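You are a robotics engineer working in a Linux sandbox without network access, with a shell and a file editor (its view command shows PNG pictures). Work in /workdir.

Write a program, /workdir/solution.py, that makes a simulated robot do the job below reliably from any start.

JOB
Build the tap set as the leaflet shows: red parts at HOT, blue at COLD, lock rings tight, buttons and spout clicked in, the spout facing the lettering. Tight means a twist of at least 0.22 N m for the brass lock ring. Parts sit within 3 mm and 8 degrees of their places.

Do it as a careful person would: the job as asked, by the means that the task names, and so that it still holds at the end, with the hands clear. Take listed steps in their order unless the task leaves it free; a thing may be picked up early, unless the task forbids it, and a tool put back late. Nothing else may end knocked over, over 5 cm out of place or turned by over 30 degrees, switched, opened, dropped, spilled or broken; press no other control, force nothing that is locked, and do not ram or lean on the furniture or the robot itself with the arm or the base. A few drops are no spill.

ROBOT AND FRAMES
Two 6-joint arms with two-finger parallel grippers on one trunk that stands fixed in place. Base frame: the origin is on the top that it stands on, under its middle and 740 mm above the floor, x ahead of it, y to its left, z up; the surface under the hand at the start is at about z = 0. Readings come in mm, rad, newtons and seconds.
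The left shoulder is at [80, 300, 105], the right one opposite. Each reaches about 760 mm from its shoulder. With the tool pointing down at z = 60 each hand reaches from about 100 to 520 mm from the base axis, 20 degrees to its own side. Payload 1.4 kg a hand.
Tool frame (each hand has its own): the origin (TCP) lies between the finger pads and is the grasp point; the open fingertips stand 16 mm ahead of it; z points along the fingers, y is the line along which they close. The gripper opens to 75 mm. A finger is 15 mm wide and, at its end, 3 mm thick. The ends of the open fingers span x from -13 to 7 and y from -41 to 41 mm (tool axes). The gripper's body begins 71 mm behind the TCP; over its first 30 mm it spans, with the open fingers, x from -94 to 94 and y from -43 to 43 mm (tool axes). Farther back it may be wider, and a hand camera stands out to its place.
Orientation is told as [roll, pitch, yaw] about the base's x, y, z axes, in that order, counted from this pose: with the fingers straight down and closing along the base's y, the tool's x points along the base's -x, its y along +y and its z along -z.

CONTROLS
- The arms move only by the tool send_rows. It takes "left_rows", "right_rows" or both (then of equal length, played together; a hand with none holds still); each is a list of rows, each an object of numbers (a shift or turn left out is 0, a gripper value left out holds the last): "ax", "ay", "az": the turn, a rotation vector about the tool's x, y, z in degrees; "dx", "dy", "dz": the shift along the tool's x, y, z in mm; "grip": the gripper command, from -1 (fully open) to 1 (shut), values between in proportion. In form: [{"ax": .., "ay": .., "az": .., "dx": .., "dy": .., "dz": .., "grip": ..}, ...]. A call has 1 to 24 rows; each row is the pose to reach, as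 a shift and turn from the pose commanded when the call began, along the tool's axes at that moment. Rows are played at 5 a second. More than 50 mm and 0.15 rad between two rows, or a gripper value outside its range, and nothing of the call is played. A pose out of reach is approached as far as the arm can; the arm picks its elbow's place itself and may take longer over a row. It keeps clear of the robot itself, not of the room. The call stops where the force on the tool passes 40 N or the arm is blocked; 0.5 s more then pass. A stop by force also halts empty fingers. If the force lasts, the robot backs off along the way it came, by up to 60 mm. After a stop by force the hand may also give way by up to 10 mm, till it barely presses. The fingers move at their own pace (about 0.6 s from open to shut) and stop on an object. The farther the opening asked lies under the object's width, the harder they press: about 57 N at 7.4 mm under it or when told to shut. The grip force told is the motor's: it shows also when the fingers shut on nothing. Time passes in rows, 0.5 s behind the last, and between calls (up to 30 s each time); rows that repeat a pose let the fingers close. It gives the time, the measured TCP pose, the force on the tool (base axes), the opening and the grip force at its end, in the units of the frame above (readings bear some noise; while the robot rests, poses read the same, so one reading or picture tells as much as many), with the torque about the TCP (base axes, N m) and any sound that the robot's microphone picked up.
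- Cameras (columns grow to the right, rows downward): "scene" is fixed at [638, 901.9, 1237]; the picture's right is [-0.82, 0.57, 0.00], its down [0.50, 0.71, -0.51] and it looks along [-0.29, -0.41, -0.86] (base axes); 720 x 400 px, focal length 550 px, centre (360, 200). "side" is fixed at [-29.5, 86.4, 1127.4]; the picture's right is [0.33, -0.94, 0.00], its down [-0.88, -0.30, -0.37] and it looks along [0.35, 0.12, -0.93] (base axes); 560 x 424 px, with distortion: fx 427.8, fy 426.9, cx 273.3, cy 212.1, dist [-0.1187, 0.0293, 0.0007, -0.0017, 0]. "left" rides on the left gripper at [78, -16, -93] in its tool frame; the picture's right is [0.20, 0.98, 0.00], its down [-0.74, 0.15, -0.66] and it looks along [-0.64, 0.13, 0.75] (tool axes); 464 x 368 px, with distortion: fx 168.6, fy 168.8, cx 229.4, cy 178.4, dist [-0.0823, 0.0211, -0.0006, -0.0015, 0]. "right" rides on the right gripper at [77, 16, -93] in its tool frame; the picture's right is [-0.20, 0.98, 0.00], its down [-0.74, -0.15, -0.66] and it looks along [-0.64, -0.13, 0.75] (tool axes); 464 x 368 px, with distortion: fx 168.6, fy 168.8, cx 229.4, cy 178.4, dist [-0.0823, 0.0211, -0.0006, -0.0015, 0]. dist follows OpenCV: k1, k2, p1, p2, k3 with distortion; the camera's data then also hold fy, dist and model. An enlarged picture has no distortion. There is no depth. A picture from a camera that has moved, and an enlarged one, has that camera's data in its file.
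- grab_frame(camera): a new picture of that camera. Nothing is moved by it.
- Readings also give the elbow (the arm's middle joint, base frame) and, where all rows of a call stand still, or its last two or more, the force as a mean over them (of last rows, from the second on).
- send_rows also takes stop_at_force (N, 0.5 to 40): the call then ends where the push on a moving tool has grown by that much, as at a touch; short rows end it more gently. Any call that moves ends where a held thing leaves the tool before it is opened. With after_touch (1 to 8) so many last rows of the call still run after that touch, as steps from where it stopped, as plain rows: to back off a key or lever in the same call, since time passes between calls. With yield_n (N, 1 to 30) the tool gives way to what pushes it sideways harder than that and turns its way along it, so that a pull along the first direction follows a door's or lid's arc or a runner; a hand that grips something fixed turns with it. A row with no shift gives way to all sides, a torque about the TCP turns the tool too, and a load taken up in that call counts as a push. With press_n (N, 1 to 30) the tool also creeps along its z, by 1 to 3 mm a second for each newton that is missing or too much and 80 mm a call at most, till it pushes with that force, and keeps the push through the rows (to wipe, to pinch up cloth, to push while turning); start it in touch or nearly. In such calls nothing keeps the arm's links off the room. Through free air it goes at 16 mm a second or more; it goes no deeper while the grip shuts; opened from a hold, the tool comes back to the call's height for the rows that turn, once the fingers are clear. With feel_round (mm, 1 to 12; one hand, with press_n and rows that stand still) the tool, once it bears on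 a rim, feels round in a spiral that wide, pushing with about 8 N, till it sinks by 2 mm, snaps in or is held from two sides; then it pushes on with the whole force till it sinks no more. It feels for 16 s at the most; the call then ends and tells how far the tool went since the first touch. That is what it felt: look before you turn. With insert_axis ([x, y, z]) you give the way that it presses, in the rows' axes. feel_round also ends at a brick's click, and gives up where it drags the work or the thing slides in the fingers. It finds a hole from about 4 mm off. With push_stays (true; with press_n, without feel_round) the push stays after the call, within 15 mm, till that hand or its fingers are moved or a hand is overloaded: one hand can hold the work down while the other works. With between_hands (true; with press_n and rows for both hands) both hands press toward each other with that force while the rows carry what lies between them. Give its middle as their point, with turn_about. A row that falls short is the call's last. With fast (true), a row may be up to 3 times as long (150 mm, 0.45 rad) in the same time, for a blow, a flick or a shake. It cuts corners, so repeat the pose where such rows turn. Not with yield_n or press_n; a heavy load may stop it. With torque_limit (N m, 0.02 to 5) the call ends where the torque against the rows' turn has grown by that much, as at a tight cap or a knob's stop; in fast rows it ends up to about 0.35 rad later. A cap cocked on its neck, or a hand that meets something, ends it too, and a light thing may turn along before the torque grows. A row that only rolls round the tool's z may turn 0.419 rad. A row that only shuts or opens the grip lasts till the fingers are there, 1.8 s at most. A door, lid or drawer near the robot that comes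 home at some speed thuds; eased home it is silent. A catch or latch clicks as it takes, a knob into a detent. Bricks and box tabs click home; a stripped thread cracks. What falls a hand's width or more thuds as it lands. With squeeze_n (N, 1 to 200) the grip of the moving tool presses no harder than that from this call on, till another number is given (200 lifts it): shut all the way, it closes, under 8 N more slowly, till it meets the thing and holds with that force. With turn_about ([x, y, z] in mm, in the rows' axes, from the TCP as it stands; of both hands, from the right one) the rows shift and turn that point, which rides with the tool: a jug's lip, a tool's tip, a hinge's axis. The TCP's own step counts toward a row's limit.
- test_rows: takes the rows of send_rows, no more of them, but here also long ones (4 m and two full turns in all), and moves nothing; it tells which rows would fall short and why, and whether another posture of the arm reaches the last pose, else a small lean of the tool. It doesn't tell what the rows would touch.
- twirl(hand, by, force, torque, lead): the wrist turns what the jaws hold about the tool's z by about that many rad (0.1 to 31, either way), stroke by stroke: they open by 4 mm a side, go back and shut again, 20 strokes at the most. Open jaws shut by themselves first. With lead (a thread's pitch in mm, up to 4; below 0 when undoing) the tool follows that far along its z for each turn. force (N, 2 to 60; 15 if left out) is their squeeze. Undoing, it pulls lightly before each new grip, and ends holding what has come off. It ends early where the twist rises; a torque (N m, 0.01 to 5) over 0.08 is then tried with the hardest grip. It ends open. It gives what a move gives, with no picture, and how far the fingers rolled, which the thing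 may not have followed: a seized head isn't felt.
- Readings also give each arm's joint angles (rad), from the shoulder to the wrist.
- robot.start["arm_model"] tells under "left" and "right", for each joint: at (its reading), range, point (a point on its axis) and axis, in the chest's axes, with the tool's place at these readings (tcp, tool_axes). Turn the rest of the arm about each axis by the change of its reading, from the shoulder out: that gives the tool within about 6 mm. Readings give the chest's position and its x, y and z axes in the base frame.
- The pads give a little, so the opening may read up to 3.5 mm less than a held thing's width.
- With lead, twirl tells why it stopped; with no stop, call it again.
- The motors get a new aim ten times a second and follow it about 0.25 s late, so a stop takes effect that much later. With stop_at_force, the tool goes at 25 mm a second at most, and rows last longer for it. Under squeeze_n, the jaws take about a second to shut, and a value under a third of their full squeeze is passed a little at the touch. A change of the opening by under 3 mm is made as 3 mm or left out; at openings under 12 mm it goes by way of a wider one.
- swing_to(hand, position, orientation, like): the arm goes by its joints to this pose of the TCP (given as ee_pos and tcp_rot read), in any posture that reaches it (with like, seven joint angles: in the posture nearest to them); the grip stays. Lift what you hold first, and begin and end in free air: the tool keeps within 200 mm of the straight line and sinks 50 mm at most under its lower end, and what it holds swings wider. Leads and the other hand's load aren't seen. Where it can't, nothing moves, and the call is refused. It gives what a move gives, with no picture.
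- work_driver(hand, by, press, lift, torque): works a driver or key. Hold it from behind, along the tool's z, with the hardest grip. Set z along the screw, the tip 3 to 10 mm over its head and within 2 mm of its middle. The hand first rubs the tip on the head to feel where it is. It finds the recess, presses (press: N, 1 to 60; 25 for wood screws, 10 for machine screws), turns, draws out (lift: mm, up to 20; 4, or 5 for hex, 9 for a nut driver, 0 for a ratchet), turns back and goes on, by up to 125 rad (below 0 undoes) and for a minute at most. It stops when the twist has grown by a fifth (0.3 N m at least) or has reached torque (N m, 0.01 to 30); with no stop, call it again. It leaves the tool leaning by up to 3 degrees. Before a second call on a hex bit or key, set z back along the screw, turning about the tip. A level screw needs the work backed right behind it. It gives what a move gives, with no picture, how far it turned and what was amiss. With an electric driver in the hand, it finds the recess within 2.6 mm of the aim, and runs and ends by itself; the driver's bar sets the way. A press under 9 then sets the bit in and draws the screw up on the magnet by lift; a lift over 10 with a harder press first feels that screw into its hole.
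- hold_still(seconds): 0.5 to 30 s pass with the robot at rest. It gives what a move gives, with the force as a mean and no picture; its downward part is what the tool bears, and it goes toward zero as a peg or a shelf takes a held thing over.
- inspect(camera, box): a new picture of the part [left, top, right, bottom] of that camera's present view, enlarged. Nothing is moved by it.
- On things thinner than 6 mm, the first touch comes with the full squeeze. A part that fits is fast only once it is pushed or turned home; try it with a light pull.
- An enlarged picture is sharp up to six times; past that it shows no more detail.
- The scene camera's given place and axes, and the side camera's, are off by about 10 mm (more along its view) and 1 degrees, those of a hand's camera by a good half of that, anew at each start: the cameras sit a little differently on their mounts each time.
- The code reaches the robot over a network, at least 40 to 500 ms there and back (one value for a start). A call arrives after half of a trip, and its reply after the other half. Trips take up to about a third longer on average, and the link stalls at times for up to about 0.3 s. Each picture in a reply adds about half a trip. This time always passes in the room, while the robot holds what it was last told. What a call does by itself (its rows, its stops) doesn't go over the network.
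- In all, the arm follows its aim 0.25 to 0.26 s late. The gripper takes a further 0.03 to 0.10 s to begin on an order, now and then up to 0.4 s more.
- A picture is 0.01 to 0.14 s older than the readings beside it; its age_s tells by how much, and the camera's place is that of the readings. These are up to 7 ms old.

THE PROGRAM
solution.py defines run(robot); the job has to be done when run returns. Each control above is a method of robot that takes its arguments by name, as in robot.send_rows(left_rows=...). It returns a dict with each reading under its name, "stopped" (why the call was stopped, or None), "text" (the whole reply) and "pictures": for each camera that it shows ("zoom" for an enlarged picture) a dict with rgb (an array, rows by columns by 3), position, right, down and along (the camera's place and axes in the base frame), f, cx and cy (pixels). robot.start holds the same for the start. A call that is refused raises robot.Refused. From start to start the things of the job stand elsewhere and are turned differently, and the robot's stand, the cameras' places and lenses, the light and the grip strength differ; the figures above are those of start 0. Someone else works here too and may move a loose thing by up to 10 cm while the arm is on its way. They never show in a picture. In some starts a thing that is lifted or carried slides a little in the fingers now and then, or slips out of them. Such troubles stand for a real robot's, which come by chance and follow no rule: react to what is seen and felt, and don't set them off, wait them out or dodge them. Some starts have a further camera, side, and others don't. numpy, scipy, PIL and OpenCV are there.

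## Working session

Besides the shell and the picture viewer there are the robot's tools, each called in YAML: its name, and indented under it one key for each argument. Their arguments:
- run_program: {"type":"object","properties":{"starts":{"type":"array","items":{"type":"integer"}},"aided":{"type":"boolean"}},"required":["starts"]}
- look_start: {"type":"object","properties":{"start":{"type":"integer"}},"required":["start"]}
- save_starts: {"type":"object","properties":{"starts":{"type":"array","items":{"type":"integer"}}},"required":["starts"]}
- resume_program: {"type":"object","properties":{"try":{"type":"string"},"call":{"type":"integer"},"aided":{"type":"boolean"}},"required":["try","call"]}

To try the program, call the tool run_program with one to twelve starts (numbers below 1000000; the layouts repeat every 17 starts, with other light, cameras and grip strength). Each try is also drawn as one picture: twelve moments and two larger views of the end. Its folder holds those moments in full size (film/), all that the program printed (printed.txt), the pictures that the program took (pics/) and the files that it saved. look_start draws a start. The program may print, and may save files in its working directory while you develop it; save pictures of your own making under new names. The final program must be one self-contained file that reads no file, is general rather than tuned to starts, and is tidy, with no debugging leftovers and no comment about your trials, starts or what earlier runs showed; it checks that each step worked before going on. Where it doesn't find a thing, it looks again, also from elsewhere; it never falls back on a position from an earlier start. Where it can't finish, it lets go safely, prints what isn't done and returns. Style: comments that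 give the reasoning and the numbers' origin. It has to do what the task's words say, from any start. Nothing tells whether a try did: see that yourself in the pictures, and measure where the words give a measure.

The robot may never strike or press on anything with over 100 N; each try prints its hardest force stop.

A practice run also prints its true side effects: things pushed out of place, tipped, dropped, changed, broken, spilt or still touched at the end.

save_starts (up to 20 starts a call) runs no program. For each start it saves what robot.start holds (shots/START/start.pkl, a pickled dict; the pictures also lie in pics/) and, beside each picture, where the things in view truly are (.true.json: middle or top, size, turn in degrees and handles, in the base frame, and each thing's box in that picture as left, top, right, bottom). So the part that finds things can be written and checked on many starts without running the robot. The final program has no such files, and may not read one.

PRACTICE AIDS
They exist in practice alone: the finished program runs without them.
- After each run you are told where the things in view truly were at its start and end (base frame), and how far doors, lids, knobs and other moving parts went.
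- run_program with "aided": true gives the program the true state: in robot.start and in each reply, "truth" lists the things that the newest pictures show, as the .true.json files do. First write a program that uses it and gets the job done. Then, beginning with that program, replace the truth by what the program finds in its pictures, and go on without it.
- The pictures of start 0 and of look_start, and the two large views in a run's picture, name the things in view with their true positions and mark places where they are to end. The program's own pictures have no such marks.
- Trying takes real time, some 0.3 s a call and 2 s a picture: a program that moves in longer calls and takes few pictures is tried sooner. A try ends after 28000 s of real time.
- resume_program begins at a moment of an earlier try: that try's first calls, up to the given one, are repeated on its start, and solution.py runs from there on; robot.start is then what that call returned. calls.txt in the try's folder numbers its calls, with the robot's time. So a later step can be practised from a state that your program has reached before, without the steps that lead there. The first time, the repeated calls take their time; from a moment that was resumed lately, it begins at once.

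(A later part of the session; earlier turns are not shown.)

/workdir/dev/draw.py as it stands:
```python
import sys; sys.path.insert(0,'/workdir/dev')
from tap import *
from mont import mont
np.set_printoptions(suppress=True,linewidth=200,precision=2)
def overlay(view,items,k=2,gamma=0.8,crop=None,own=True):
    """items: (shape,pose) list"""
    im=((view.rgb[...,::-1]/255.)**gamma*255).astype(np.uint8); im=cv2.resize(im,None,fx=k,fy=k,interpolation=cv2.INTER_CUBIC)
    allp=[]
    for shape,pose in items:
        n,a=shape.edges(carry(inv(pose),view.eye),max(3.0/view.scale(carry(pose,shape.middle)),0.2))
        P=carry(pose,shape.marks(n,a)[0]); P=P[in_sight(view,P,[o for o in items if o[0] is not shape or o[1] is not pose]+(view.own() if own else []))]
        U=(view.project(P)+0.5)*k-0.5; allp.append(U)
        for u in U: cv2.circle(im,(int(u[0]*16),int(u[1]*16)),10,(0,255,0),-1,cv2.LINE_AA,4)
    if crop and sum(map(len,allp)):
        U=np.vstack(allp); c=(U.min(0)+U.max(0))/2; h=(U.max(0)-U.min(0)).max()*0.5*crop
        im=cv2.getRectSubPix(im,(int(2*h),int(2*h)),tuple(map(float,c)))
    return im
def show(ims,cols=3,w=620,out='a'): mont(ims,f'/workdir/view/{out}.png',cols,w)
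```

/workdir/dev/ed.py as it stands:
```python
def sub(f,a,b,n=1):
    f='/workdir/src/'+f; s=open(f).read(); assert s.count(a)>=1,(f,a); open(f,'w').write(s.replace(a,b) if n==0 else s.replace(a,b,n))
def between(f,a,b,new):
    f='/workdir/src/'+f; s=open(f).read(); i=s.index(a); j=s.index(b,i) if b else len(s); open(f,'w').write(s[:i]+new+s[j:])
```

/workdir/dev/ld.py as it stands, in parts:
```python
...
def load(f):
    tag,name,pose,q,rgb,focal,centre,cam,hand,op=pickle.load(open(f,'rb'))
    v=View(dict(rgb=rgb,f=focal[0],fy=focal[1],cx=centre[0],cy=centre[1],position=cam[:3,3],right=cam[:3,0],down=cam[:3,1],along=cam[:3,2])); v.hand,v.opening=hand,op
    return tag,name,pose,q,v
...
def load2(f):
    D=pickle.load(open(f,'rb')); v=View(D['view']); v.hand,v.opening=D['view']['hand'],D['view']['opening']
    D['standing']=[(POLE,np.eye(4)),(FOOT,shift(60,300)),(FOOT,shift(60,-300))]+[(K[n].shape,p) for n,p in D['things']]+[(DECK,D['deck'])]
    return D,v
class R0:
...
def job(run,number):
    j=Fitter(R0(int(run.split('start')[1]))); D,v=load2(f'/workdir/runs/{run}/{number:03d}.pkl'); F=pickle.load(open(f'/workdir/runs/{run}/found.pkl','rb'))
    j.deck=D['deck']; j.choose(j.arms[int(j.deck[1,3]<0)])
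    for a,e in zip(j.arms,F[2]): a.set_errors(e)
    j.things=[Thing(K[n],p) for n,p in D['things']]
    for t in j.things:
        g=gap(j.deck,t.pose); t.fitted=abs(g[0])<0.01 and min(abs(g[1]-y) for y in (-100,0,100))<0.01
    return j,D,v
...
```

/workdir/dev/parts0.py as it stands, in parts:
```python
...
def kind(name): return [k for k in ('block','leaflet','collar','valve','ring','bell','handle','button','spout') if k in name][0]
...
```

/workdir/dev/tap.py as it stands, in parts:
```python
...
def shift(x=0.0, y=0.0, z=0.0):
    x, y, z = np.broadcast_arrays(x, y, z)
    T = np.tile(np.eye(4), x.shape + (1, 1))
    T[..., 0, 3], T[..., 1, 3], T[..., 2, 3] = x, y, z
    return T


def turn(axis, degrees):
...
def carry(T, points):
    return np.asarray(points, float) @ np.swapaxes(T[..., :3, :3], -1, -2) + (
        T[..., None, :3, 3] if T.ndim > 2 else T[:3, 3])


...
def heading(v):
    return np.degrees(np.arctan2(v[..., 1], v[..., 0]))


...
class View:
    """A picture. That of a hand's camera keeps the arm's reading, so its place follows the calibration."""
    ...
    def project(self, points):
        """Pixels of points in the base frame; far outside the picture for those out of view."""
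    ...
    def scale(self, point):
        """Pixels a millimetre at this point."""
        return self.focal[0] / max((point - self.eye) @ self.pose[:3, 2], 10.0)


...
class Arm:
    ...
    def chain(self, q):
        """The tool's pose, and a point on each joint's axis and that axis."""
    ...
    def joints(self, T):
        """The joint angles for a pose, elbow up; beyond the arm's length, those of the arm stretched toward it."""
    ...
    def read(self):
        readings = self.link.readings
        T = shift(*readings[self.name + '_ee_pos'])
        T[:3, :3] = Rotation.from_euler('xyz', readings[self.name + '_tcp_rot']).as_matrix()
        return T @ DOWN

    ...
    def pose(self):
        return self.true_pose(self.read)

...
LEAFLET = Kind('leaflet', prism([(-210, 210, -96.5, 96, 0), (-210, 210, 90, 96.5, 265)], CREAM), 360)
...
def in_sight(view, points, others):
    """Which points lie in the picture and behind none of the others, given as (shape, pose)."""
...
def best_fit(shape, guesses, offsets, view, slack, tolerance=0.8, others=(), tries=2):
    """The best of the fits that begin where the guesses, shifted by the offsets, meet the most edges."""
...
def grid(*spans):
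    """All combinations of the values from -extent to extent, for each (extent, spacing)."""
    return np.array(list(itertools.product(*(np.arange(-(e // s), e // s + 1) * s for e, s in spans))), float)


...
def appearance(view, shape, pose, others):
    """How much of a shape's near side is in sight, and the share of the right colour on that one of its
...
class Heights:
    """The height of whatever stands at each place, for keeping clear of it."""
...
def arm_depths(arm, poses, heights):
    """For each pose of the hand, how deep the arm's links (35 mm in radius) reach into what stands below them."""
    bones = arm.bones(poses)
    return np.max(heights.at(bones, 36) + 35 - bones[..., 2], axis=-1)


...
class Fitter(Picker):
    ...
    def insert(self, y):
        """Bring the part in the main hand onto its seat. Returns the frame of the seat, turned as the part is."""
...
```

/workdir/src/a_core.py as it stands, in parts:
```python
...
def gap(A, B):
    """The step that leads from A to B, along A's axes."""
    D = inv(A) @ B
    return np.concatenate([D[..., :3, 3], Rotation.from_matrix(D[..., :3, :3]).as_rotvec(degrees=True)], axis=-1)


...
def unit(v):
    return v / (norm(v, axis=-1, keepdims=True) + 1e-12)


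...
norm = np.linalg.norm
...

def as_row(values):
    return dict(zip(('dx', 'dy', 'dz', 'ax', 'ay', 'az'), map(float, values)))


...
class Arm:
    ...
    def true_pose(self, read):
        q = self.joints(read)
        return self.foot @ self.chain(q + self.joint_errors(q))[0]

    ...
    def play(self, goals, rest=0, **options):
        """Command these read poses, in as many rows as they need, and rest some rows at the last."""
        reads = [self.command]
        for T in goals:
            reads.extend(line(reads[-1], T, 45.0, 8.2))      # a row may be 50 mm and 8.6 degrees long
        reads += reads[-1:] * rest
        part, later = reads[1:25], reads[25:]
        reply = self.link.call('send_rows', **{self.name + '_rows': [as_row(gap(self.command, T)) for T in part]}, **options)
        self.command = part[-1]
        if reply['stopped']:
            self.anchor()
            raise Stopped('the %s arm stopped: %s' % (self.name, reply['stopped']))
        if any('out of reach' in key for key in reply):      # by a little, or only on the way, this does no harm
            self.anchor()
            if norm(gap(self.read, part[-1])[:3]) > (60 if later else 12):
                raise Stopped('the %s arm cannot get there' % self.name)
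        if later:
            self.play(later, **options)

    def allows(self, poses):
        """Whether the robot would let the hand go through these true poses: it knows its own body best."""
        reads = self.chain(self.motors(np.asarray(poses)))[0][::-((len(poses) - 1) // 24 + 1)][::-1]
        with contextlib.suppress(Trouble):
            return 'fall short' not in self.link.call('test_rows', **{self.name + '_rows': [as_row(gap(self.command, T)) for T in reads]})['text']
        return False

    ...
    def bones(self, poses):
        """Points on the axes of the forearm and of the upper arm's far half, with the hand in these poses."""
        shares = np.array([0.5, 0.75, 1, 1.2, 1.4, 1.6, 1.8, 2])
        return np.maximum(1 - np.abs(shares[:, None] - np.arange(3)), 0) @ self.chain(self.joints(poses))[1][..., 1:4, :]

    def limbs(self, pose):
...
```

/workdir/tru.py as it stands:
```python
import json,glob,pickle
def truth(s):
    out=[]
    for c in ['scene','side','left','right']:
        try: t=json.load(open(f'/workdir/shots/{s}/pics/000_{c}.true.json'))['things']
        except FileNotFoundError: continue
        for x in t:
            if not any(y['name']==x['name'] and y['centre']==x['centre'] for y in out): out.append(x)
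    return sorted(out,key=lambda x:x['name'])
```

```bash
mkdir -p /tmp/w && cd /workdir && cat > /tmp/w/stand.py <<'E'
import sys,glob,time,re; sys.path.insert(0,'/workdir/dev')
from ld import *
from tru import truth
def standing_spout(view,holder,others,holes=(-68,0,68),yaws=np.arange(0,360,7.5),span=6,tol=2.0):
    guesses=(holder@shift(y=np.array(holes),z=HOLE_FLOOR)[:,None]@turn('z',yaws)@turn('y',-2)).reshape(-1,4,4)
    return best_fit(SPOUT.shape,guesses,grid((span,2),(span,2),(0,1)),view,[3,3,2,1.5,1.5,5],tol,others,tries=3)
runs=sys.argv[1:]
for run in runs:
    n=int(run.split('start')[1]); T={t['name']:t for t in truth(n%17)}
    F=pickle.load(open(f'/workdir/runs/{run}/found.pkl','rb')); blk=[p for k,p in F[1] if k=='block']
    if not blk: continue
    log=open(f'/workdir/runs/{run}/log.txt').read().split('STEP')[0]
    for num in re.findall(r'#(\d+) scan',log):
        D,v=load2(f'/workdir/runs/{run}/{int(num):03d}.pkl')
        others=[(BLOCK.shape,blk[0]),(DECK,D['deck'])]
        pts=carry(blk[0],[(0,y,z) for y in (-68,0,68) for z in (26,120)])
        vis=in_sight(v,pts,v.own()).mean()
        if vis==0: continue
        t=time.process_time(); fit=standing_spout(v,blk[0],others)
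        share,col=appearance(v,SPOUT.shape,fit.pose,others+v.own())
        print(run,num,'vis %.2f q %.2f share %.2f col %.2f'%(vis,fit.quality,share,col),'err',(carry(fit.pose,SPOUT.shape.middle)-T['silver spout']['centre']).round(),'%.1fs'%(time.process_time()-t),'d %.0f'%norm(v.eye-blk[0][:3,3]))
E
export OMP_NUM_THREADS=1; (python3 /tmp/w/stand.py 052_start49 052_start66 048_start15 048_start32 > /tmp/w/a.txt & python3 /tmp/w/stand.py 045_start22 045_start26 040_start5 052_start51 052_start79 052_start54 > /tmp/w/b.txt; wait); cat /tmp/w/a.txt /tmp/w/b.txt
```

```text
052_start49 24 vis 1.00 q 0.39 share 0.90 col 0.17 err [ 2.  3. -9.] 0.4s d 353
052_start49 62 vis 0.33 q 0.46 share 0.83 col 0.93 err [-3.  4. -2.] 0.3s d 469
052_start49 96 vis 1.00 q 0.51 share 0.87 col 0.93 err [  6.   3. -13.] 0.3s d 338
052_start49 111 vis 0.33 q 0.29 share 0.16 col 0.88 err [-32.  11.  -2.] 0.3s d 631
052_start49 118 vis 0.83 q 0.56 share 0.96 col 1.00 err [-1.  2. -7.] 0.3s d 358
052_start49 141 vis 1.00 q 0.55 share 0.90 col 0.83 err [ 1. -2. -7.] 0.3s d 362
052_start49 157 vis 1.00 q 0.48 share 0.79 col 0.93 err [ 5.  2. -2.] 0.3s d 412
052_start66 26 vis 1.00 q 0.52 share 0.94 col 1.00 err [  1.   4. -12.] 0.3s d 336
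052_start66 52 vis 1.00 q 0.49 share 0.82 col 0.72 err [-2.  3. -2.] 0.3s d 329
052_start66 61 vis 0.50 q 0.32 share 0.89 col 0.00 err [-105.   78.    2.] 0.3s d 502
048_start15 24 vis 0.83 q 0.59 share 0.93 col 0.99 err [  2.   3. -11.] 0.3s d 333
048_start15 72 vis 0.17 q 0.49 share 0.34 col 0.94 err [-32.  35.  -0.] 0.3s d 516
048_start15 93 vis 0.33 q 0.61 share 0.87 col 0.99 err [  3.   2. -12.] 0.3s d 314
048_start15 99 vis 0.33 q 0.55 share 0.98 col 0.69 err [ 2.  3. -3.] 0.3s d 333
048_start15 101 vis 1.00 q 0.55 share 0.93 col 0.68 err [ 1.  4. -5.] 0.3s d 293
048_start32 24 vis 1.00 q 0.43 share 0.96 col 0.78 err [ 0.  1. -5.] 0.3s d 349
048_start32 82 vis 1.00 q 0.48 share 0.94 col 0.87 err [ 8.  9. -5.] 0.3s d 381
045_start22 18 vis 1.00 q 0.48 share 0.97 col 0.79 err [-2.  2. -3.] 0.4s d 336
045_start22 49 vis 0.17 q 0.57 share 0.55 col 0.04 err [-91.  61.   4.] 0.2s d 317
045_start26 27 vis 1.00 q 0.45 share 0.64 col 0.73 err [ 9.  1. -1.] 0.3s d 377
045_start26 67 vis 0.33 q 0.58 share 0.88 col 0.74 err [ 1. -0. -4.] 0.3s d 317
045_start26 81 vis 1.00 q 0.57 share 0.90 col 0.60 err [-1. -1. -3.] 0.3s d 417
045_start26 103 vis 1.00 q 0.59 share 0.60 col 0.67 err [ 3. -1. -1.] 0.3s d 331
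045_start26 117 vis 1.00 q 0.55 share 0.91 col 0.74 err [ 1. -0. -3.] 0.3s d 370
040_start5 18 vis 0.83 q 0.34 share 0.18 col 0.75 err [ 0.  1. -2.] 0.3s d 315
040_start5 36 vis 0.17 q 0.52 share 0.24 col 1.00 err [-34.  45.   2.] 0.2s d 599
040_start5 42 vis 1.00 q 0.39 share 0.90 col 0.06 err [-2. -3. -6.] 0.3s d 382
040_start5 49 vis 0.50 q 0.50 share 0.95 col 0.77 err [ 1. -1. -5.] 0.3s d 282
040_start5 57 vis 0.17 q 0.42 share 0.81 col 0.48 err [ -7. -10.  -4.] 0.2s d 603
052_start51 17 vis 1.00 q 0.25 share 0.98 col 0.41 err [-97.  75.  56.] 0.3s d 331
052_start51 56 vis 0.83 q 0.21 share 0.46 col 0.33 err [-219.   43.   60.] 0.3s d 452
052_start79 18 vis 0.50 q 0.31 share 0.85 col 0.01 err [-131.    7.   52.] 0.3s d 301
052_start79 61 vis 0.67 q 0.37 share 0.46 col 0.73 err [-116.   -3.   41.] 0.3s d 339
052_start54 25 vis 1.00 q 0.20 share 0.97 col 0.51 err [-116.  108.   26.] 0.3s d 338
052_start54 46 vis 0.50 q 0.20 share 0.10 col 0.08 err [-19. 137.  28.] 0.3s d 300
052_start54 65 vis 0.83 q 0.33 share 0.93 col 0.07 err [-50.  99.  35.] 0.3s d 283
```

```bash
cd /workdir && awk '$1>=1090 && $1<=1275' runs/052_start66/log.txt | grep -v -E " try | seed |spout score|REFUSED" | cut -c1-200 | head -70; awk '$1>=1100 && $1<=1190' runs/052_start66/moves.txt | cut -c1-150 | head -50; awk '$1>=2740 && $1<=2900' runs/052_start49/log.txt | grep -v -E " try | seed |spout score|REFUSED" | cut -c1-200 | head -30
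```

```text
1104 low [-0.76  0.15  0.26 -0.03 -0.09  0.04] [0. 0.]
1108 #111 seat seat 0.69 [-1.71 -0.79  0.38 -0.15  0.27 -0.01]
1108 #112 on bell cover 0.64 [-0.25  0.22  0.38  0.22  0.1  -0.04]
1108 confirm [-0.25  0.22  0.38  0.22  0.1   0.23]
1108 STEP cross handle 100.00
1108 costs 82.56 inf inf
1108 grip right cross handle [ 321.55 -260.24   11.42] lean 15.01 opening 49.00
1110 spare 88.75
1113 #113 seen cross handle 0.62 [-0.67  2.79  1.36 -0.    0.8  -0.09]
1118 >> send_rows {'the right forearm leant on something, up to 5 N': ''}
1119 in [-0.16  0.36 -0.54  0.02 -0.04 -0.04]
1120 MOVED gold cross handle [ 322. -260.   11.] -> [ 306. -259.   11.] yaw -133.0 118.0 tilt 0 since 1119
1120 TROUBLE the fingers shut to 0 mm on the cross handle
1130 #114 scan right [ 274. -165.  273.] cpu 117
1130 FOUND cross handle [ 306.21 -254.81   11.56]
1130 STEP cross handle 100.00
1130 costs inf inf 193.81
1130 push 0.00 [  7.81 -44.32   0.  ] 23.30
1130 grip right cross handle [ 306.21 -254.81   11.56] lean 23.30 opening 0.00
1136 spare 85.73
1139 #117 seen cross handle 0.63 [-2.44  0.92  1.56  0.29  0.28  0.3 ]
1143 >> send_rows {'the right forearm leant on something, up to 5 N': ''}
1147 MOVED tap set leaflet [ 520. -198.  133.] -> [ 525. -198.  133.] yaw -95.0 -95.0 tilt 0 since 1146
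1147 >> send_rows {'the right forearm leant on something, up to 7 N': ''}
1147 in [-0.33 -0.5  -0.6  -0.05 -0.43 -0.02]
1152 MOVED gold cross handle [ 306. -259.   11.] -> [ 305. -287.   11.] yaw 119.0 116.0 tilt 0 since 1147
1152 MOVED tap set leaflet [ 525. -198.  133.] -> [ 535. -206.  133.] yaw -95.0 -94.0 tilt 0 since 1147
1152 pushed [-0.03  4.27 -1.1  -0.43 -0.26 -0.06]
1154 costs 136.67 136.56 inf
1154 grip right cross handle [ 311.57 -299.51   11.62] lean 16.86 opening 49.00
1158 spare 91.78
1161 #118 seen cross handle 0.64 [-0.88 17.21  2.37  0.17 -0.45 -3.38]
1161 costs inf inf 235.09
1161 push 0.00 [ 7.81 44.32  0.  ] 30.46
1161 grip right cross handle [ 302.42 -284.98   11.56] lean 30.46 opening 0.00
1167 spare 81.14
1170 #119 seen cross handle 0.65 [ 0.57  0.51  2.06 -0.52 -0.07  0.56]
1174 MOVED tap set leaflet [ 536. -206.  133.] -> [ 538. -206.  133.] yaw -93.0 -93.0 tilt 0 since 1170
1178 MOVED tap set leaflet [ 538. -206.  133.] -> [ 541. -206.  133.] yaw -93.0 -93.0 tilt 0 since 1176
1180 in [-0.02  0.71  0.53  0.02 -0.04 -0.06]
1185 MOVED tap set leaflet [ 541. -206.  133.] -> [ 548. -201.  133.] yaw -93.0 -92.0 tilt 0 since 1180
1185 pushed [ 0.14 -5.71 -0.28  0.84 -0.17  0.09]
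1187 costs 140.82 136.97 inf
1187 grip right cross handle [ 310.53 -239.86   11.53] lean 8.74 opening 49.00
1191 spare 116.48
1194 #120 seen cross handle 0.64 [-22.88  -7.29   0.31  -0.77  -0.98  43.93]
1194 costs inf inf inf
1194 TROUBLE neither hand can take the cross handle where it lies
1210 #121 scan right [ 267. -391.  367.] cpu 142
1210 FOUND cross handle [ 295.61 -256.59   11.56]
1210 STEP cross handle 100.00
1210 costs inf inf inf
1210 TROUBLE neither hand can take the cross handle where it lies
1227 #125 scan right [ 199. -287.  253.] cpu 148
1234 #130 scan right [ 363. -178.  298.] cpu 150
1234 FOUND cross handle [ 295.23 -256.32   11.5 ]
1234 STEP cross handle 100.00
1234 costs inf inf 548.33
1234 push 0.00 [  7.81 -44.32   0.  ] 38.12
1234 grip right cross handle [ 295.23 -256.32   11.5 ] lean 38.12 opening 0.00
1240 spare 70.60
1245 #133 seen cross handle 0.63 [-0.71  2.64  1.42  0.16  0.02  0.07]
1257 in [ 0.13 -0.49  0.12 -0.01  0.18  0.11]
1262 MOVED gold cross handle [ 305. -287.   11.] -> [ 288. -295.   11.] yaw 116.0 131.0 tilt 0 since 1180
1262 pushed [ 1.54  6.56 -1.71 -0.62 -0.45  0.04]
1264 costs inf inf 346.85
1264 push 69.00 [ 7.81 44.32  0.  ] 17.86
1264 grip right cross handle [ 300.39 -300.37   11.52] lean 17.86 opening 69.00
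1268 spare 80.88
1271 #134 seen cross handle 0.60 [  3.16  15.72  -0.64  -0.13  -0.63 -26.7 ]
1100 r glide lower 3 at [ 239.8 -297.8   85.7] q [  0. -12. 110.  80.   0.  -0.] cmd-read [-0.07  0.04  0.26 -0.38 -0.08 -0.17] F [ 0.  -0.3  0.3]
1102 r glide lower 3 at [ 240.  -297.8   79.2] q [  0. -12. 111.  78.   0.  -0.] cmd-read [-0.07  0.43  0.07 -0.15 -0.07 -0.17] F [-0.9 -0.6  1.3]
1103 r glide lower 3 at [ 239.8 -298.1   76.3] q [  0. -12. 112.  78.   0.  -0.] cmd-read [-0.01  0.58  0.59 -0.82 -0.07  0.01] F [ 0.9 -0.5  4.8]
1104 r glide lower 3 at [ 239.8 -298.3   76.3] q [  0. -12. 112.  78.   0.  -0.] cmd-read [ 0.07  0.48  0.56 -0.81 -0.07 -0.04] F [0.5 0.8 5. ]
1105 r glide let_go 2 at [ 239.7 -298.4   76.6] q [  0. -12. 112.  78.   0.  -0.] cmd-read [-0.05 -0.18 -0.08  0.12 -0.11 -0.19] F [-0.2  0.1  0.2]
1108 r glide let_go 4 at [ 238.7 -298.8  101. ] q [ -0. -13. 107.  84.   0.  -1.] cmd-read [ 0.03 -0.26 -0.7   0.5  -0.1  -0.11] F [-0.4  1.7 -0.9]
1113 r follow route 8 at [ 335.7 -260.8   72.3] q [ 6. 21. 80. 89. -2.  3.] cmd-read [-0.11  0.7  -0.57  0.48 -0.13  0.02] F [-2.7 -0.6 -0.8]
1116 r settle go_in 8 at [ 331.8 -258.8   63.5] q [ 7. 22. 82. 88. -2.  4.] cmd-read [-0.01  0.01  0.05 -0.05 -0.05 -0.22] F [ 1.5 -0.6 -0.4]
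1118 r glide reach 6 at [ 325.7 -259.5   30.8] q [ 7. 23. 88. 80. -2.  4.] cmd-read [ 0.25  0.36  0.99 -0.52 -0.13 -0.09] F [ 0.8 -0.3  1.5]
1119 r glide reach 2 at [ 322.7 -258.4   29.1] q [ 7. 23. 89. 80. -2.  4.] cmd-read [ 0.14  0.02  0.59 -0.41 -0.18 -0.1 ] F [ 0.7 -1.2  0.8]
1123 r glide let_go 2 at [ 321.9 -257.3   33.2] q [ 7. 22. 89. 80. -2.  4.] cmd-read [-0.   -0.01  0.19 -0.04 -0.07 -0.21] F [ 0.9 -0.8  0.8]
1126 r glide let_go 6 at [ 331.  -257.7   74.2] q [ 7. 22. 79. 90. -2.  4.] cmd-read [-0.03  0.1  -0.66  0.32  0.01 -0.23] F [-4.  -0.7 -1.2]
1130 r follow route 8 at [ 375.5 -187.7  195.2] q [15.  5. 69. 86. -2. 32.] cmd-read [ 0.1  -0.73 -0.01 -0.53  0.24  0.36] F [ 0.4 -0.5 -2.9]
1139 r follow route 9 at [ 324.9 -214.6   61.4] q [15. 28. 76. 93. -4.  4.] cmd-read [-0.01  0.6   0.52  0.27 -0.06 -0.35] F [0.7 0.  1.1]
1143 r settle go_in 8 at [ 313.4 -216.3   50.3] q [15. 28. 79. 91. -4.  4.] cmd-read [-0.04 -0.17 -0.12 -0.08  0.07 -0.02] F [-0.3  0.7 -0.9]
1146 r settle go_in 8 at [ 315. -216.   51.] q [15. 28. 79. 91. -4.  4.] cmd-read [-0.08 -0.19  0.05 -0.08  0.08  0.03] F [0. 1. 0.]
1147 r glide reach 6 at [ 301.6 -218.    19.4] q [16. 28. 87. 83. -4.  5.] cmd-read [ 0.14  0.32  0.09 -0.09 -0.    0.23] F [ 2.4  0.2 -0.9]
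1152 r glide push_out 20 at [ 309.9 -265.1   20.1] q [ 7. 28. 88. 84. -2. -3.] cmd-read [-0.03  0.03  0.11 -0.15  0.39  0.15] F [0.6 0.1 0.2]
1154 r glide push_out 6 at [ 327.2 -263.7   61.9] q [ 7. 28. 77. 94. -2. -3.] cmd-read [-0.09  0.59 -0.53  0.44  0.19 -0.24] F [-2.5  0.  -0.4]
1161 r follow route 8 at [ 329.4 -304.3   73.2] q [-4. 20. 82. 89. -2. 10.] cmd-read [-0.08  0.58  0.13  0.12 -0.34  0.29] F [-1.5  0.8  0.2]
1170 r follow route 6 at [ 320.6 -317.1   58. ] q [ 2. 29. 78. 95. 12. 10.] cmd-read [ 0.29  0.81 -0.24  0.34  0.39 -0.04] F [-3.3 -1.   0.5]
1174 r settle go_in 8 at [ 315.9 -318.6   51.5] q [ 2. 30. 80. 94. 12. 10.] cmd-read [ 0.08  0.23  0.04 -0.23  0.1   0.15] F [-1.1 -0.6  0.3]
1176 r settle go_in 8 at [ 315.9 -317.8   50.6] q [ 2. 30. 80. 94. 12. 10.] cmd-read [ 0.04  0.21  0.11 -0.35  0.18 -0.09] F [-1.3  0.  -0.1]
1178 r glide reach 6 at [ 300.5 -324.9   19.5] q [ 1. 30. 88. 86. 13.  9.] cmd-read [-0.36  0.15  0.45 -0.62  0.44 -0.21] F [0.7 1.  1.3]
1179 r glide reach 2 at [ 299.8 -324.8   18.6] q [ 1. 30. 88. 86. 13.  9.] cmd-read [-0.4  -0.06  0.13 -0.24  0.5   0.02] F [2.5 0.  1.4]
1180 r glide reach 2 at [ 299.9 -325.5   18.8] q [ 1. 30. 88. 86. 13.  9.] cmd-read [-0.37  0.02 -0.27  0.15  0.45 -0.13] F [-0.8  0.9 -1. ]
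1185 r glide push_out 22 at [ 310.2 -272.9   21.3] q [10. 33. 83. 90.  9. 17.] cmd-read [-0.12  0.02  0.34 -0.75 -0.52 -0.21] F [-1.1 -0.2 -0.7]
1187 r glide push_out 6 at [ 330.4 -264.2   57.9] q [10. 34. 72. 99.  9. 18.] cmd-read [ 0.32  0.72 -0.81  0.71 -0.21  0.43] F [-3.  -1.4 -0.7]
2750 low [ 0.43 -0.75 -0.82 -0.12 -0.01  0.01] [0. 0.]
2754 #1774 seat seat 0.67 [-0.9  -0.74 -0.13 -0.07  0.17 -0.14]
2754 #1775 on bell cover 0.65 [ 0.25 -0.44  0.39  0.24 -0.14 -0.86]
2754 confirm [ 0.25 -0.43  0.39  0.24 -0.14 -0.69]
2754 STEP bell cover -100.00
2754 costs 4.10 inf inf
2754 grip right bell cover [ 243.89 -558.22   19.42] lean 0.89 opening 61
2757 spare 116.38
2763 #1776 seen bell cover 0.52 [ 0.29  0.02 -3.62 -0.52 -0.39 -4.04]
2770 in [-0.1   0.08 -0.73 -0.16 -0.16 -0.15]
2774 #1777 held bell cover 0.55 [-0.69  1.14  3.2  -0.18 -0.42 -1.17] [ 1.47  0.21 19.53]
2783 #1778 held bell cover 0.58 [-0.11  0.03  0.16 -0.19  0.2  -0.19] [ 1.57  0.14 19.36]
2783 #1779 seat seat 0.69 [-1.13  0.33  0.09 -0.07  0.28  0.1 ]
2802 low [-0.27  0.5   0.85  0.08  0.05 -0.16] [0. 0.]
2806 #1780 seat seat 0.68 [-1.48 -0.13  0.19 -0.26  0.35 -0.09]
2806 #1781 on bell cover 0.64 [-0.36  0.25  0.34  0.01 -0.22  0.6 ]
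2806 confirm [-0.36  0.25  0.34  0.01 -0.22  0.57]
2806 STEP cross handle 100.00
2806 costs 80.50 inf inf
2806 grip right cross handle [ 319.8  -262.72   11.42] lean 14.88 opening 49.00
2809 spare 88.81
2812 #1782 seen cross handle 0.60 [ 0.75  3.89  2.25 -0.05  0.6  -0.18]
2820 in [ 0.14 -0.49 -0.66  0.06 -0.08 -0.09]
2821 MOVED gold cross handle [ 322. -260.   11.] -> [ 311. -259.   11.] yaw -133.0 -142.0 tilt 1 since 2820
2821 TROUBLE the fingers shut to 0 mm on the cross handle
2833 #1783 scan right [ 288. -143.  293.] cpu 1132
2833 FOUND cross handle [ 309.16 -258.35   11.44]
2854 #1796 scan right [  98. -252.  281.] cpu 1145
2881 #1811 scan right [300. -47. 346.] cpu 1160
```

```bash
cd /workdir && python3 - <<'E'
import sys; sys.path.insert(0,'dev')
from ld import *
from tru import truth
print([t for t in truth(15) if 'leaflet' in t['name']])
j,D,v=job('052_start66',113)
a=j.main
print(a.links,a.wrist,a.shoulder,a.base)
print([ (t.kind.name,t.pose[:3,3].round(),heading(t.pose[:3,0]).round()) for t in j.things if t.kind is LEAFLET])
for q in ([6,21,80,89,-2,3],[7,23,88,80,-2,4],[15,28,76,93,-4,4],[15,28,79,91,-4,4],[16,28,87,83,-4,5],[7,28,88,84,-2,-3],[2,30,80,94,12,10],[10,33,83,90,9,17]):
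    T,p,_=a.chain(np.array(q,float)); print(q,p[2:5].round().tolist(),T[:3,3].round())
E
grep -h "leant\|MOVED tap set leaf" runs/04*/log.txt runs/05*/log.txt | wc -l; grep -c "leant" runs/04*/log.txt runs/05*/log.txt | grep -v ":0"; ls runs/052_start66/film; grep -m3 leaflet runs/052_start66/log.txt
```

```text
[{'name': 'tap set leaflet', 'centre': [518.0, -198.0, 133.0], 'size': [420.0, 193.0, 265.0], 'yaw': -95.0, 'tilt': 0, 'foot_top_z': [0.0, 265.0], 'box': [115, 25, 306, 210]}]
[np.float64(264.0588949458056), np.float64(252.2329677104086), np.float64(74.03897515739031)] [ -44.04   -0.01 -166.27] 20.000999975001243 [  60.1 -300.   105. ]
[('leaflet', array([ 518., -196.,    0.]), np.float64(-93.0))]
[6, 21, 80, 89, -2, 3] [[174.0, -288.0, 352.0], [420.0, -262.0, 303.0], [408.0, -263.0, 230.0]] [ 335. -263.   75.]
[7, 23, 88, 80, -2, 4] [[182.0, -285.0, 348.0], [416.0, -256.0, 258.0], [402.0, -258.0, 185.0]] [ 327. -258.   30.]
[15, 28, 76, 93, -4, 4] [[199.0, -263.0, 338.0], [436.0, -199.0, 277.0], [415.0, -205.0, 206.0]] [ 323. -214.   61.]
[15, 28, 79, 91, -4, 4] [[199.0, -263.0, 338.0], [432.0, -200.0, 264.0], [410.0, -206.0, 194.0]] [ 316. -216.   50.]
[16, 28, 87, 83, -4, 5] [[198.0, -260.0, 338.0], [418.0, -197.0, 232.0], [396.0, -204.0, 161.0]] [ 303. -214.   17.]
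[7, 28, 88, 84, -2, -3] [[203.0, -282.0, 338.0], [428.0, -255.0, 228.0], [403.0, -258.0, 158.0]] [ 305. -266.   17.]
[2, 30, 80, 94, 12, 10] [[212.0, -295.0, 334.0], [449.0, -286.0, 247.0], [419.0, -287.0, 180.0]] [ 313. -318.   47.]
[10, 33, 83, 90, 9, 17] [[221.0, -272.0, 326.0], [445.0, -232.0, 216.0], [413.0, -238.0, 149.0]] [ 306. -270.   18.]
13
runs/042_start14/log.txt:3
runs/052_start66/log.txt:3
00_0s.png
01_49s.png
02_138s.png
03_216s.png
04_346s.png
05_657s.png
06_812s.png
07_1116s.png
08_1379s.png
09_1703s.png
10_2326s.png
11_2522s.png
  51 leaflet [ 518.17 -196.46    0.  ] -93.41 0.25
1147 MOVED tap set leaflet [ 520. -198.  133.] -> [ 525. -198.  133.] yaw -95.0 -95.0 tilt 0 since 1146
1152 MOVED tap set leaflet [ 525. -198.  133.] -> [ 535. -206.  133.] yaw -95.0 -94.0 tilt 0 since 1147
```

View /workdir/runs/052_start66/film.png

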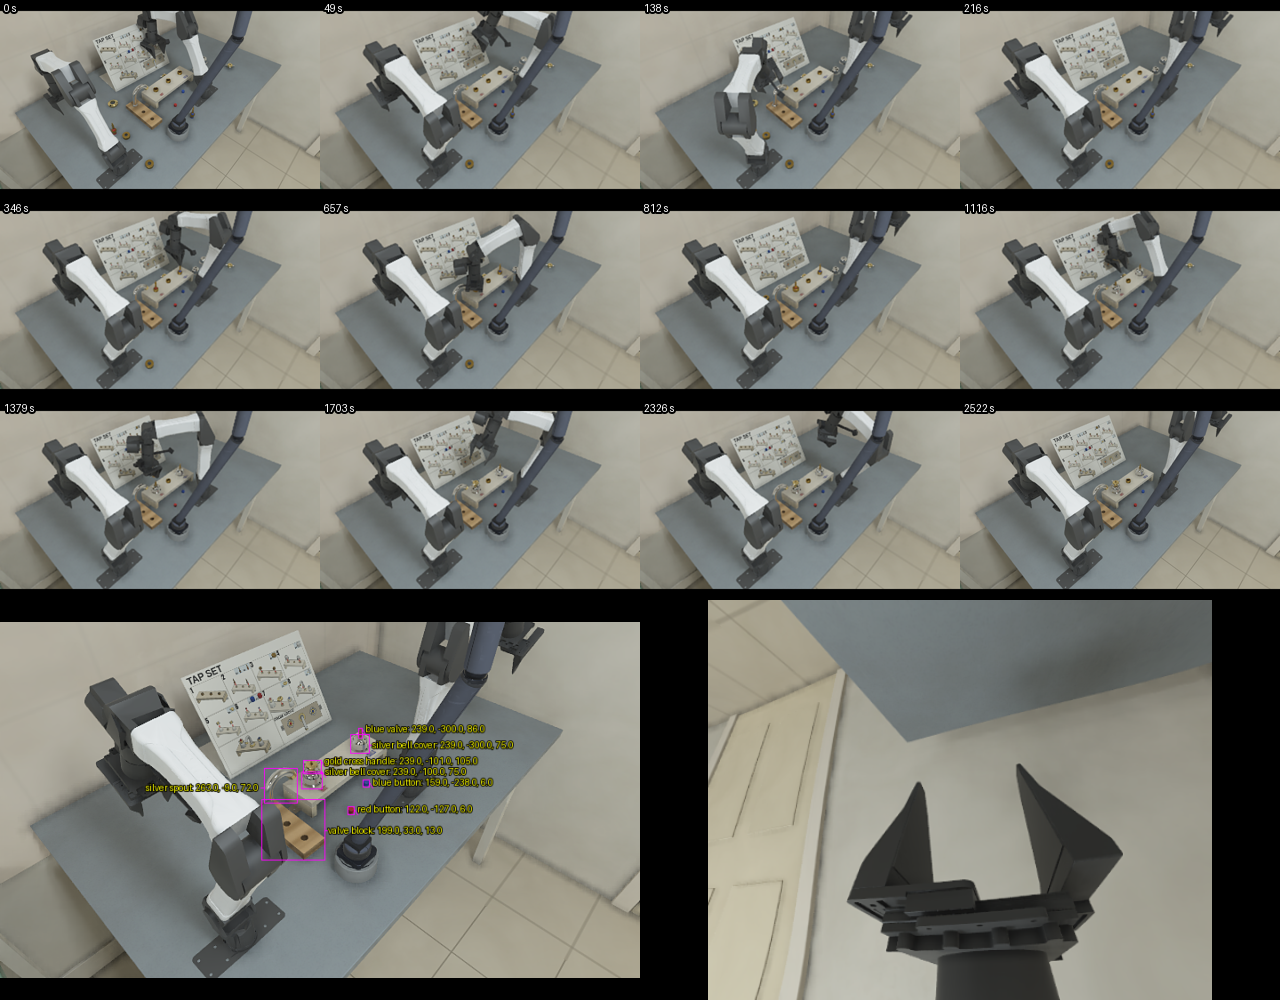

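```bash
cd /workdir && python3 - <<'E'
import cv2
im=cv2.imread('runs/052_start66/film/07_1116s.png'); print(im.shape)
h,w=im.shape[:2]
cv2.imwrite('view/a.png',cv2.resize(im[0:int(h*.65),int(w*.25):int(w*.75)],None,fx=2.5,fy=2.5,interpolation=cv2.INTER_CUBIC))
E
grep -E "leant|leaflet" runs/042_start14/log.txt | cut -c1-150; for t in $(grep leant runs/042_start14/log.txt | awk '{print $1}'); do awk -v t=$t '$1>=t-3 && $1<=t' runs/042_start14/moves.txt | cut -c1-110; done; grep -h "MOVED tap set leaf" runs/04*/log.txt | cut -c1-150; grep -l "MOVED tap set leaf" runs/0*/log.txt; cat dev/probe3.py | head -30
```

```text
(400, 640, 3)
  51 leaflet [ 595.22 -107.33    0.  ] -93.03 0.30
 241 >> send_rows {'stopped': 'stopped in row 15 (right hand): the arm was blocked (forearm on something outside); the commanded pose is now the measu
 242 >> swing_to {'the right forearm leant on something, up to 7 N': '', 'hardest press of base, trunk or arm so far': '41 N', 'stops so far': 1}
 245 >> send_rows {'the right forearm leant on something, up to 6 N': '', 'hardest press of base, trunk or arm so far': '41 N', 'stops so far': 1}
 241 r play play 17 at [ 194.  -399.5   39.9] q [-74.  34. 106. 103. -17.  84.] cmd-read [ 2.58 13.63  5.72 -1
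 241 r play aim 41 at [ 194.  -399.5   39.9] q [-74.  34. 106. 103. -17.  84.] cmd-read [ 2.58 13.63  5.72 -1.
 241 r follow route 62 at [ 194.  -399.5   39.9] q [-74.  34. 106. 103. -17.  84.] cmd-read [ 2.58 13.63  5.72
 241 r play play 17 at [ 194.  -399.5   39.9] q [-74.  34. 106. 103. -17.  84.] cmd-read [ 2.58 13.63  5.72 -1
 241 r play aim 41 at [ 194.  -399.5   39.9] q [-74.  34. 106. 103. -17.  84.] cmd-read [ 2.58 13.63  5.72 -1.
 241 r follow route 62 at [ 194.  -399.5   39.9] q [-74.  34. 106. 103. -17.  84.] cmd-read [ 2.58 13.63  5.72
 245 r glide lift 9 at [ 196.5 -447.9   37. ] q [-75.  33.  97. 103. -15.  84.] cmd-read [-0.54 -2.4  -0.17 -1
 769 MOVED tap set leaflet [ 591. -320.  133.] -> [ 595. -321.  133.] yaw -91.0 -90.0 tilt 0 since 767
1378 MOVED tap set leaflet [560. 102. 133.] -> [564. 101. 133.] yaw -88.0 -89.0 tilt 0 since 1376
runs/030_start1/log.txt
runs/040_start2/log.txt
runs/048_start34/log.txt
runs/052_start66/log.txt
import sys,re; sys.path.insert(0,'/workdir/dev')
from devlog import *
def ask(arm,poses):
    rows=[as_row(gap(arm.command,T)) for T in poses]
    try: return arm.link.call('test_rows',**{arm.name+'_rows':rows})['text']
    except Trouble as t: return 'refused '+str(t)
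def first(text):
    m=re.search(r'\(row (\d+): ([^;]*); short by ([\d.]+) mm and ([\d.]+) rad',text)
    return (int(m[1]),m[2],float(m[3]),float(m[4])) if m else (0,text[:60],0,0)
@guarded
def run(robot):
    j=Fitter(robot); R=np.random.default_rng(5); out=[]
    for arm in j.arms:
        arm.follow(line(arm.pose, shift(z=60) @ arm.pose), 0)
        arm.follow(arm.joint_way(arm.pose, arm.around(0,190,260,30)), 3)
    for arm in j.arms:
        arm.set_grip(50); n=0
        while n<400:
            z=R.choice([R.uniform(10,60),R.uniform(10,350)]); r=R.uniform(150,420)
            hs=np.linspace(-50,-125,21)
            T=arm.around(hs,r,z+0*hs,R.uniform(-10,45))@step([0,0,0,R.normal()*10,0,0])@turn('z',R.uniform(-115,115))
            q=arm.joints(T); room=np.minimum(q-arm.limits[:,0],arm.limits[:,1]-q).min(axis=1)
            if room.min()<1 or q[:,2].min()<20 or lowest(T[0],hand_cloud(50))<-3 or arm.spare(q[0],50)<5: continue
            lead=arm.joint_way(arm.command,T[0],30); lead=lead[[len(lead)//4,len(lead)//2,3*len(lead)//4]]
            t=ask(arm,[*lead,*T]); f=first(t); n+=1
            out.append((arm.name,T,f,t[:100]))
    pickle.dump(out,open('probe.pkl','wb'))
```

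View /workdir/view/a.png

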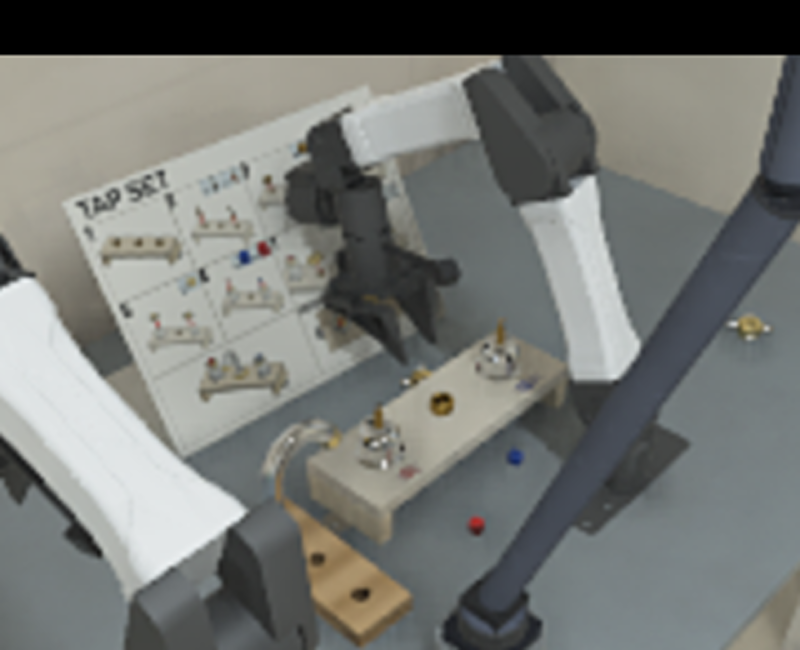

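```bash
cd /workdir && python3 - <<'E'
import sys; sys.path.insert(0,'dev')
from ld import *
ims=[]
for n,cam in ((0,'scene'),(0,'side')):
    R=R0(n); j=Fitter(R); v=View(R.start['pictures'][cam]); k=4
    for a in j.arms:
        im=cv2.resize(v.rgb[...,::-1],None,fx=k,fy=k,interpolation=cv2.INTER_CUBIC)
        T,p,ax=a.chain(a.joints(a.read))
        for d in range(-120,61,30):
            px=((v.project(p[4]+ax[4]*d)+.5)*k).astype(int); cv2.circle(im,tuple(map(int,px)),3,(0,255,255) if d else (0,0,255),-1)
        c=((v.project(p[4])+.5)*k).astype(int)
        cv2.circle(im,tuple(map(int,(v.project(p[4]-ax[4]*80)+.5)*k)),int(35*v.scale(p[4])*k),(0,255,0),1)
        im=np.pad(im,((250,250),(250,250),(0,0)))
        c=np.clip(c,0,None); ims.append(im[c[1]+50:c[1]+450,c[0]+50:c[0]+450])
cv2.imwrite('view/a.png',np.hstack([i for i in ims if i.shape[:2]==(400,400)]))
E
grep -h -A3 "grip right cross handle \[ 3[12]" runs/04[58]_start15/log.txt runs/048_start32/log.txt | cut -c1-130
```

```text
1186 grip right cross handle [ 320.63 -257.42   11.4 ] lean 15.30 opening 49.00
1192 #160 seen cross handle 0.70 [-2.52  0.62  1.85  0.62 -0.03  0.04]
1202 #161 held cross handle 0.64 [ 0.14 -0.25 -1.2  -0.97  0.8  -0.79] [-4.82 -0.08 28.29]
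1212 #162 held cross handle 0.65 [ 0.26 -0.04  0.01 -0.03 -0.67  0.34] [-5.03  0.08 28.22]
--
1964 grip right cross handle [ 322.52 -257.88   11.48] lean 14.31 opening 49.00
1966 allowed True 89.95
1969 #171 seen cross handle 0.68 [-1.61  3.31  1.8   0.02  1.02  0.21]
1975 in [-0.21 -0.28  0.15  0.06  0.11 -0.11]
```

View /workdir/view/a.png

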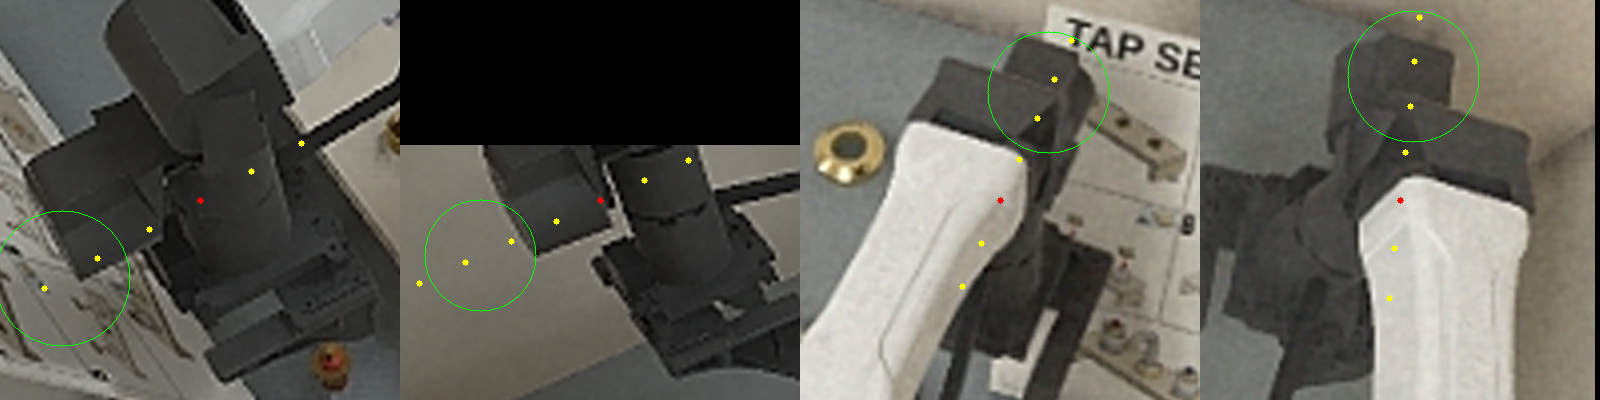

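```bash
cd /workdir && cp -r src dev/src_052 && python3 - <<'E'
import sys; sys.path.insert(0,'dev')
from ed import *
sub('a_core.py','''        """Points on the axes of the forearm and of the upper arm's far half, with the hand in these poses."""
        shares = np.array([0.5, 0.75, 1, 1.2, 1.4, 1.6, 1.8, 2])
        return np.maximum(1 - np.abs(shares[:, None] - np.arange(3)), 0) @ self.chain(self.joints(poses))[1][..., 1:4, :]
''','''        """Points on the axes of the upper arm's far half, of the forearm and of the wrist's motor, which stands
        out by some 110 mm, with the hand in these poses."""
        _, points, axes = self.chain(self.joints(poses))
        shares = np.array([0.5, 0.75, 1, 1.2, 1.4, 1.6, 1.8, 2])
        links = np.maximum(1 - np.abs(shares[:, None] - np.arange(3)), 0) @ points[..., 1:4, :]
        return np.concatenate([links, points[..., 4:5, :] - axes[..., 4:5, :] * [[40], [77]]], axis=-2)
''')
sub('a_core.py','''def as_row(values):
    return dict(zip(('dx', 'dy', 'dz', 'ax', 'ay', 'az'), map(float, values)))
''','''def as_rows(start, poses):
    """The rows that lead from the start through these poses. A turn that grows past half a circle is counted on."""
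    rows = [np.zeros(6)]
    for row in gap(start, np.asarray(poses)):
        other_way = row - np.r_[0, 0, 0, 360 * unit(row[3:])]
        rows.append(min(row, other_way, key=lambda option: norm(option - rows[-1])))
    return [dict(zip(('dx', 'dy', 'dz', 'ax', 'ay', 'az'), map(float, row))) for row in rows[1:]]
''')
sub('a_core.py',"{self.name + '_rows': [as_row(gap(self.command, T)) for T in part]}","{self.name + '_rows': as_rows(self.command, part)}")
sub('a_core.py',"{self.name + '_rows': [as_row(gap(self.command, T)) for T in reads]}","{self.name + '_rows': as_rows(self.command, reads)}")
E
python3 dev/build.py; python3 - <<'E'
import sys; sys.path.insert(0,'/workdir/dev')
from ld import *
j,D,v=job('052_start66',113); a=j.main
for q,lx,ly in (([6,21,80,89,-2,3],517,-198),([7,23,88,80,-2,4],519,-198),([15,28,76,93,-4,4],520,-198),([15,28,79,91,-4,4],522,-198),([16,28,87,83,-4,5],525,-198),([7,28,88,84,-2,-3],535,-206),([2,30,80,94,12,10],538,-206),([10,33,83,90,9,17],548,-201)):
    T=a.true_pose(a.chain(np.array(q,float))[0]); H=Heights([(LEAFLET.shape,shift(lx,ly)@turn('z',-94))])
    print(q,arm_depths(a,T,H).round(1))
E
cat dev/feas.py
```

```text
[6, 21, 80, 89, -2, 3] -10.5
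[7, 23, 88, 80, -2, 4] 23.7
[15, 28, 76, 93, -4, 4] 13.7
[15, 28, 79, 91, -4, 4] 19.2
[16, 28, 87, 83, -4, 5] 24.3
[7, 28, 88, 84, -2, -3] 33.2
[2, 30, 80, 94, 12, 10] 36.8
[10, 33, 83, 90, 9, 17] 36.7
import sys,pickle,glob,time; sys.path.insert(0,'/workdir/dev'); sys.path.insert(0,'/workdir')
from ld import *
from tru import truth
N={'red valve':RED_VALVE,'blue valve':BLUE_VALVE,'silver bell cover':BELL,'gold cross handle':HANDLE,'gold spout collar':COLLAR,'brass lock ring':RING,'red button':RED_BUTTON,'blue button':BLUE_BUTTON,'silver spout':SPOUT,'valve block':BLOCK,'tap set leaflet':LEAFLET}
class R:
    def __init__(s,n): s.start=pickle.load(open(f'/workdir/shots/{n}/start.pkl','rb'))
def layout(n,noise=0,seed=0):
    fs=[f for f in sorted(glob.glob('/workdir/runs/*/found.pkl')) if int(f.split('start')[-1].split('/')[0])%17==n]
    if not fs: return None
    deck,F=pickle.load(open(fs[-1],'rb'))[:2]
    j=Fitter(R(n)); j.deck=deck; j.choose(j.arms[int(deck[1,3]<0)])
    r=np.random.default_rng(seed)
    for t in truth(n):
        k=N[t['name']]
        if k in (SPOUT,LEAFLET,BLOCK):
            p=[p for m,p in F if m==k.name]
            if not p: print('no',k.name); continue
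            p=p[0]; p=shift(*(t['centre']-carry(p,k.shape.middle))*[1,1,k is SPOUT])@p if k is not LEAFLET else p
        else: p=shift(*t['centre'][:2])@turn('z',t['yaw'])
        j.things.append(Thing(k,shift(*r.normal(size=2)*noise)@p))
    return j
STEPS=[(RED_VALVE,100),(BLUE_VALVE,-100)]+[(k,y) for k in (RING,BELL,HANDLE) for y in (100,-100)]+[(RED_BUTTON,100),(BLUE_BUTTON,-100),(COLLAR,0),(SPOUT,0)]
if __name__=='__main__':
  for n in map(int,sys.argv[2:]):
    j=layout(n%17,float(sys.argv[1]),n)
    if j is None: continue
    out=[]; t0=time.time()
    for k,y in STEPS:
        c=[t for t in j.things if t.kind is k and not t.fitted]
        if not c: continue
        t=min(c,key=lambda t:norm(t.middle-(j.deck@shift(y=y))[:3,3])); txt=k.name[:6]+':'
        for it in range(5):
            cost,g=j.direct_grip(t,y)
            det,arm,g2,p=j.better_place(t,y) if cost>100 else (np.inf,)*4
            if det+30<cost: txt+=' %s%.0f/%.0f>'%('m' if arm is j.main else 'h',det,cost); t.pose=p
            elif g is None: txt+=' STUCK%s'%t.middle.round(); break
            else: txt+=' %.0f'%cost; break
        t.pose,t.fitted=j.deck@shift(y=y,z=k.home if k is not RING else 4.5),True; out.append(txt)
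    print(n,j.deck[:2,3].round(),'|'.join(out),'%.0fs'%(time.time()-t0),flush=True)
```

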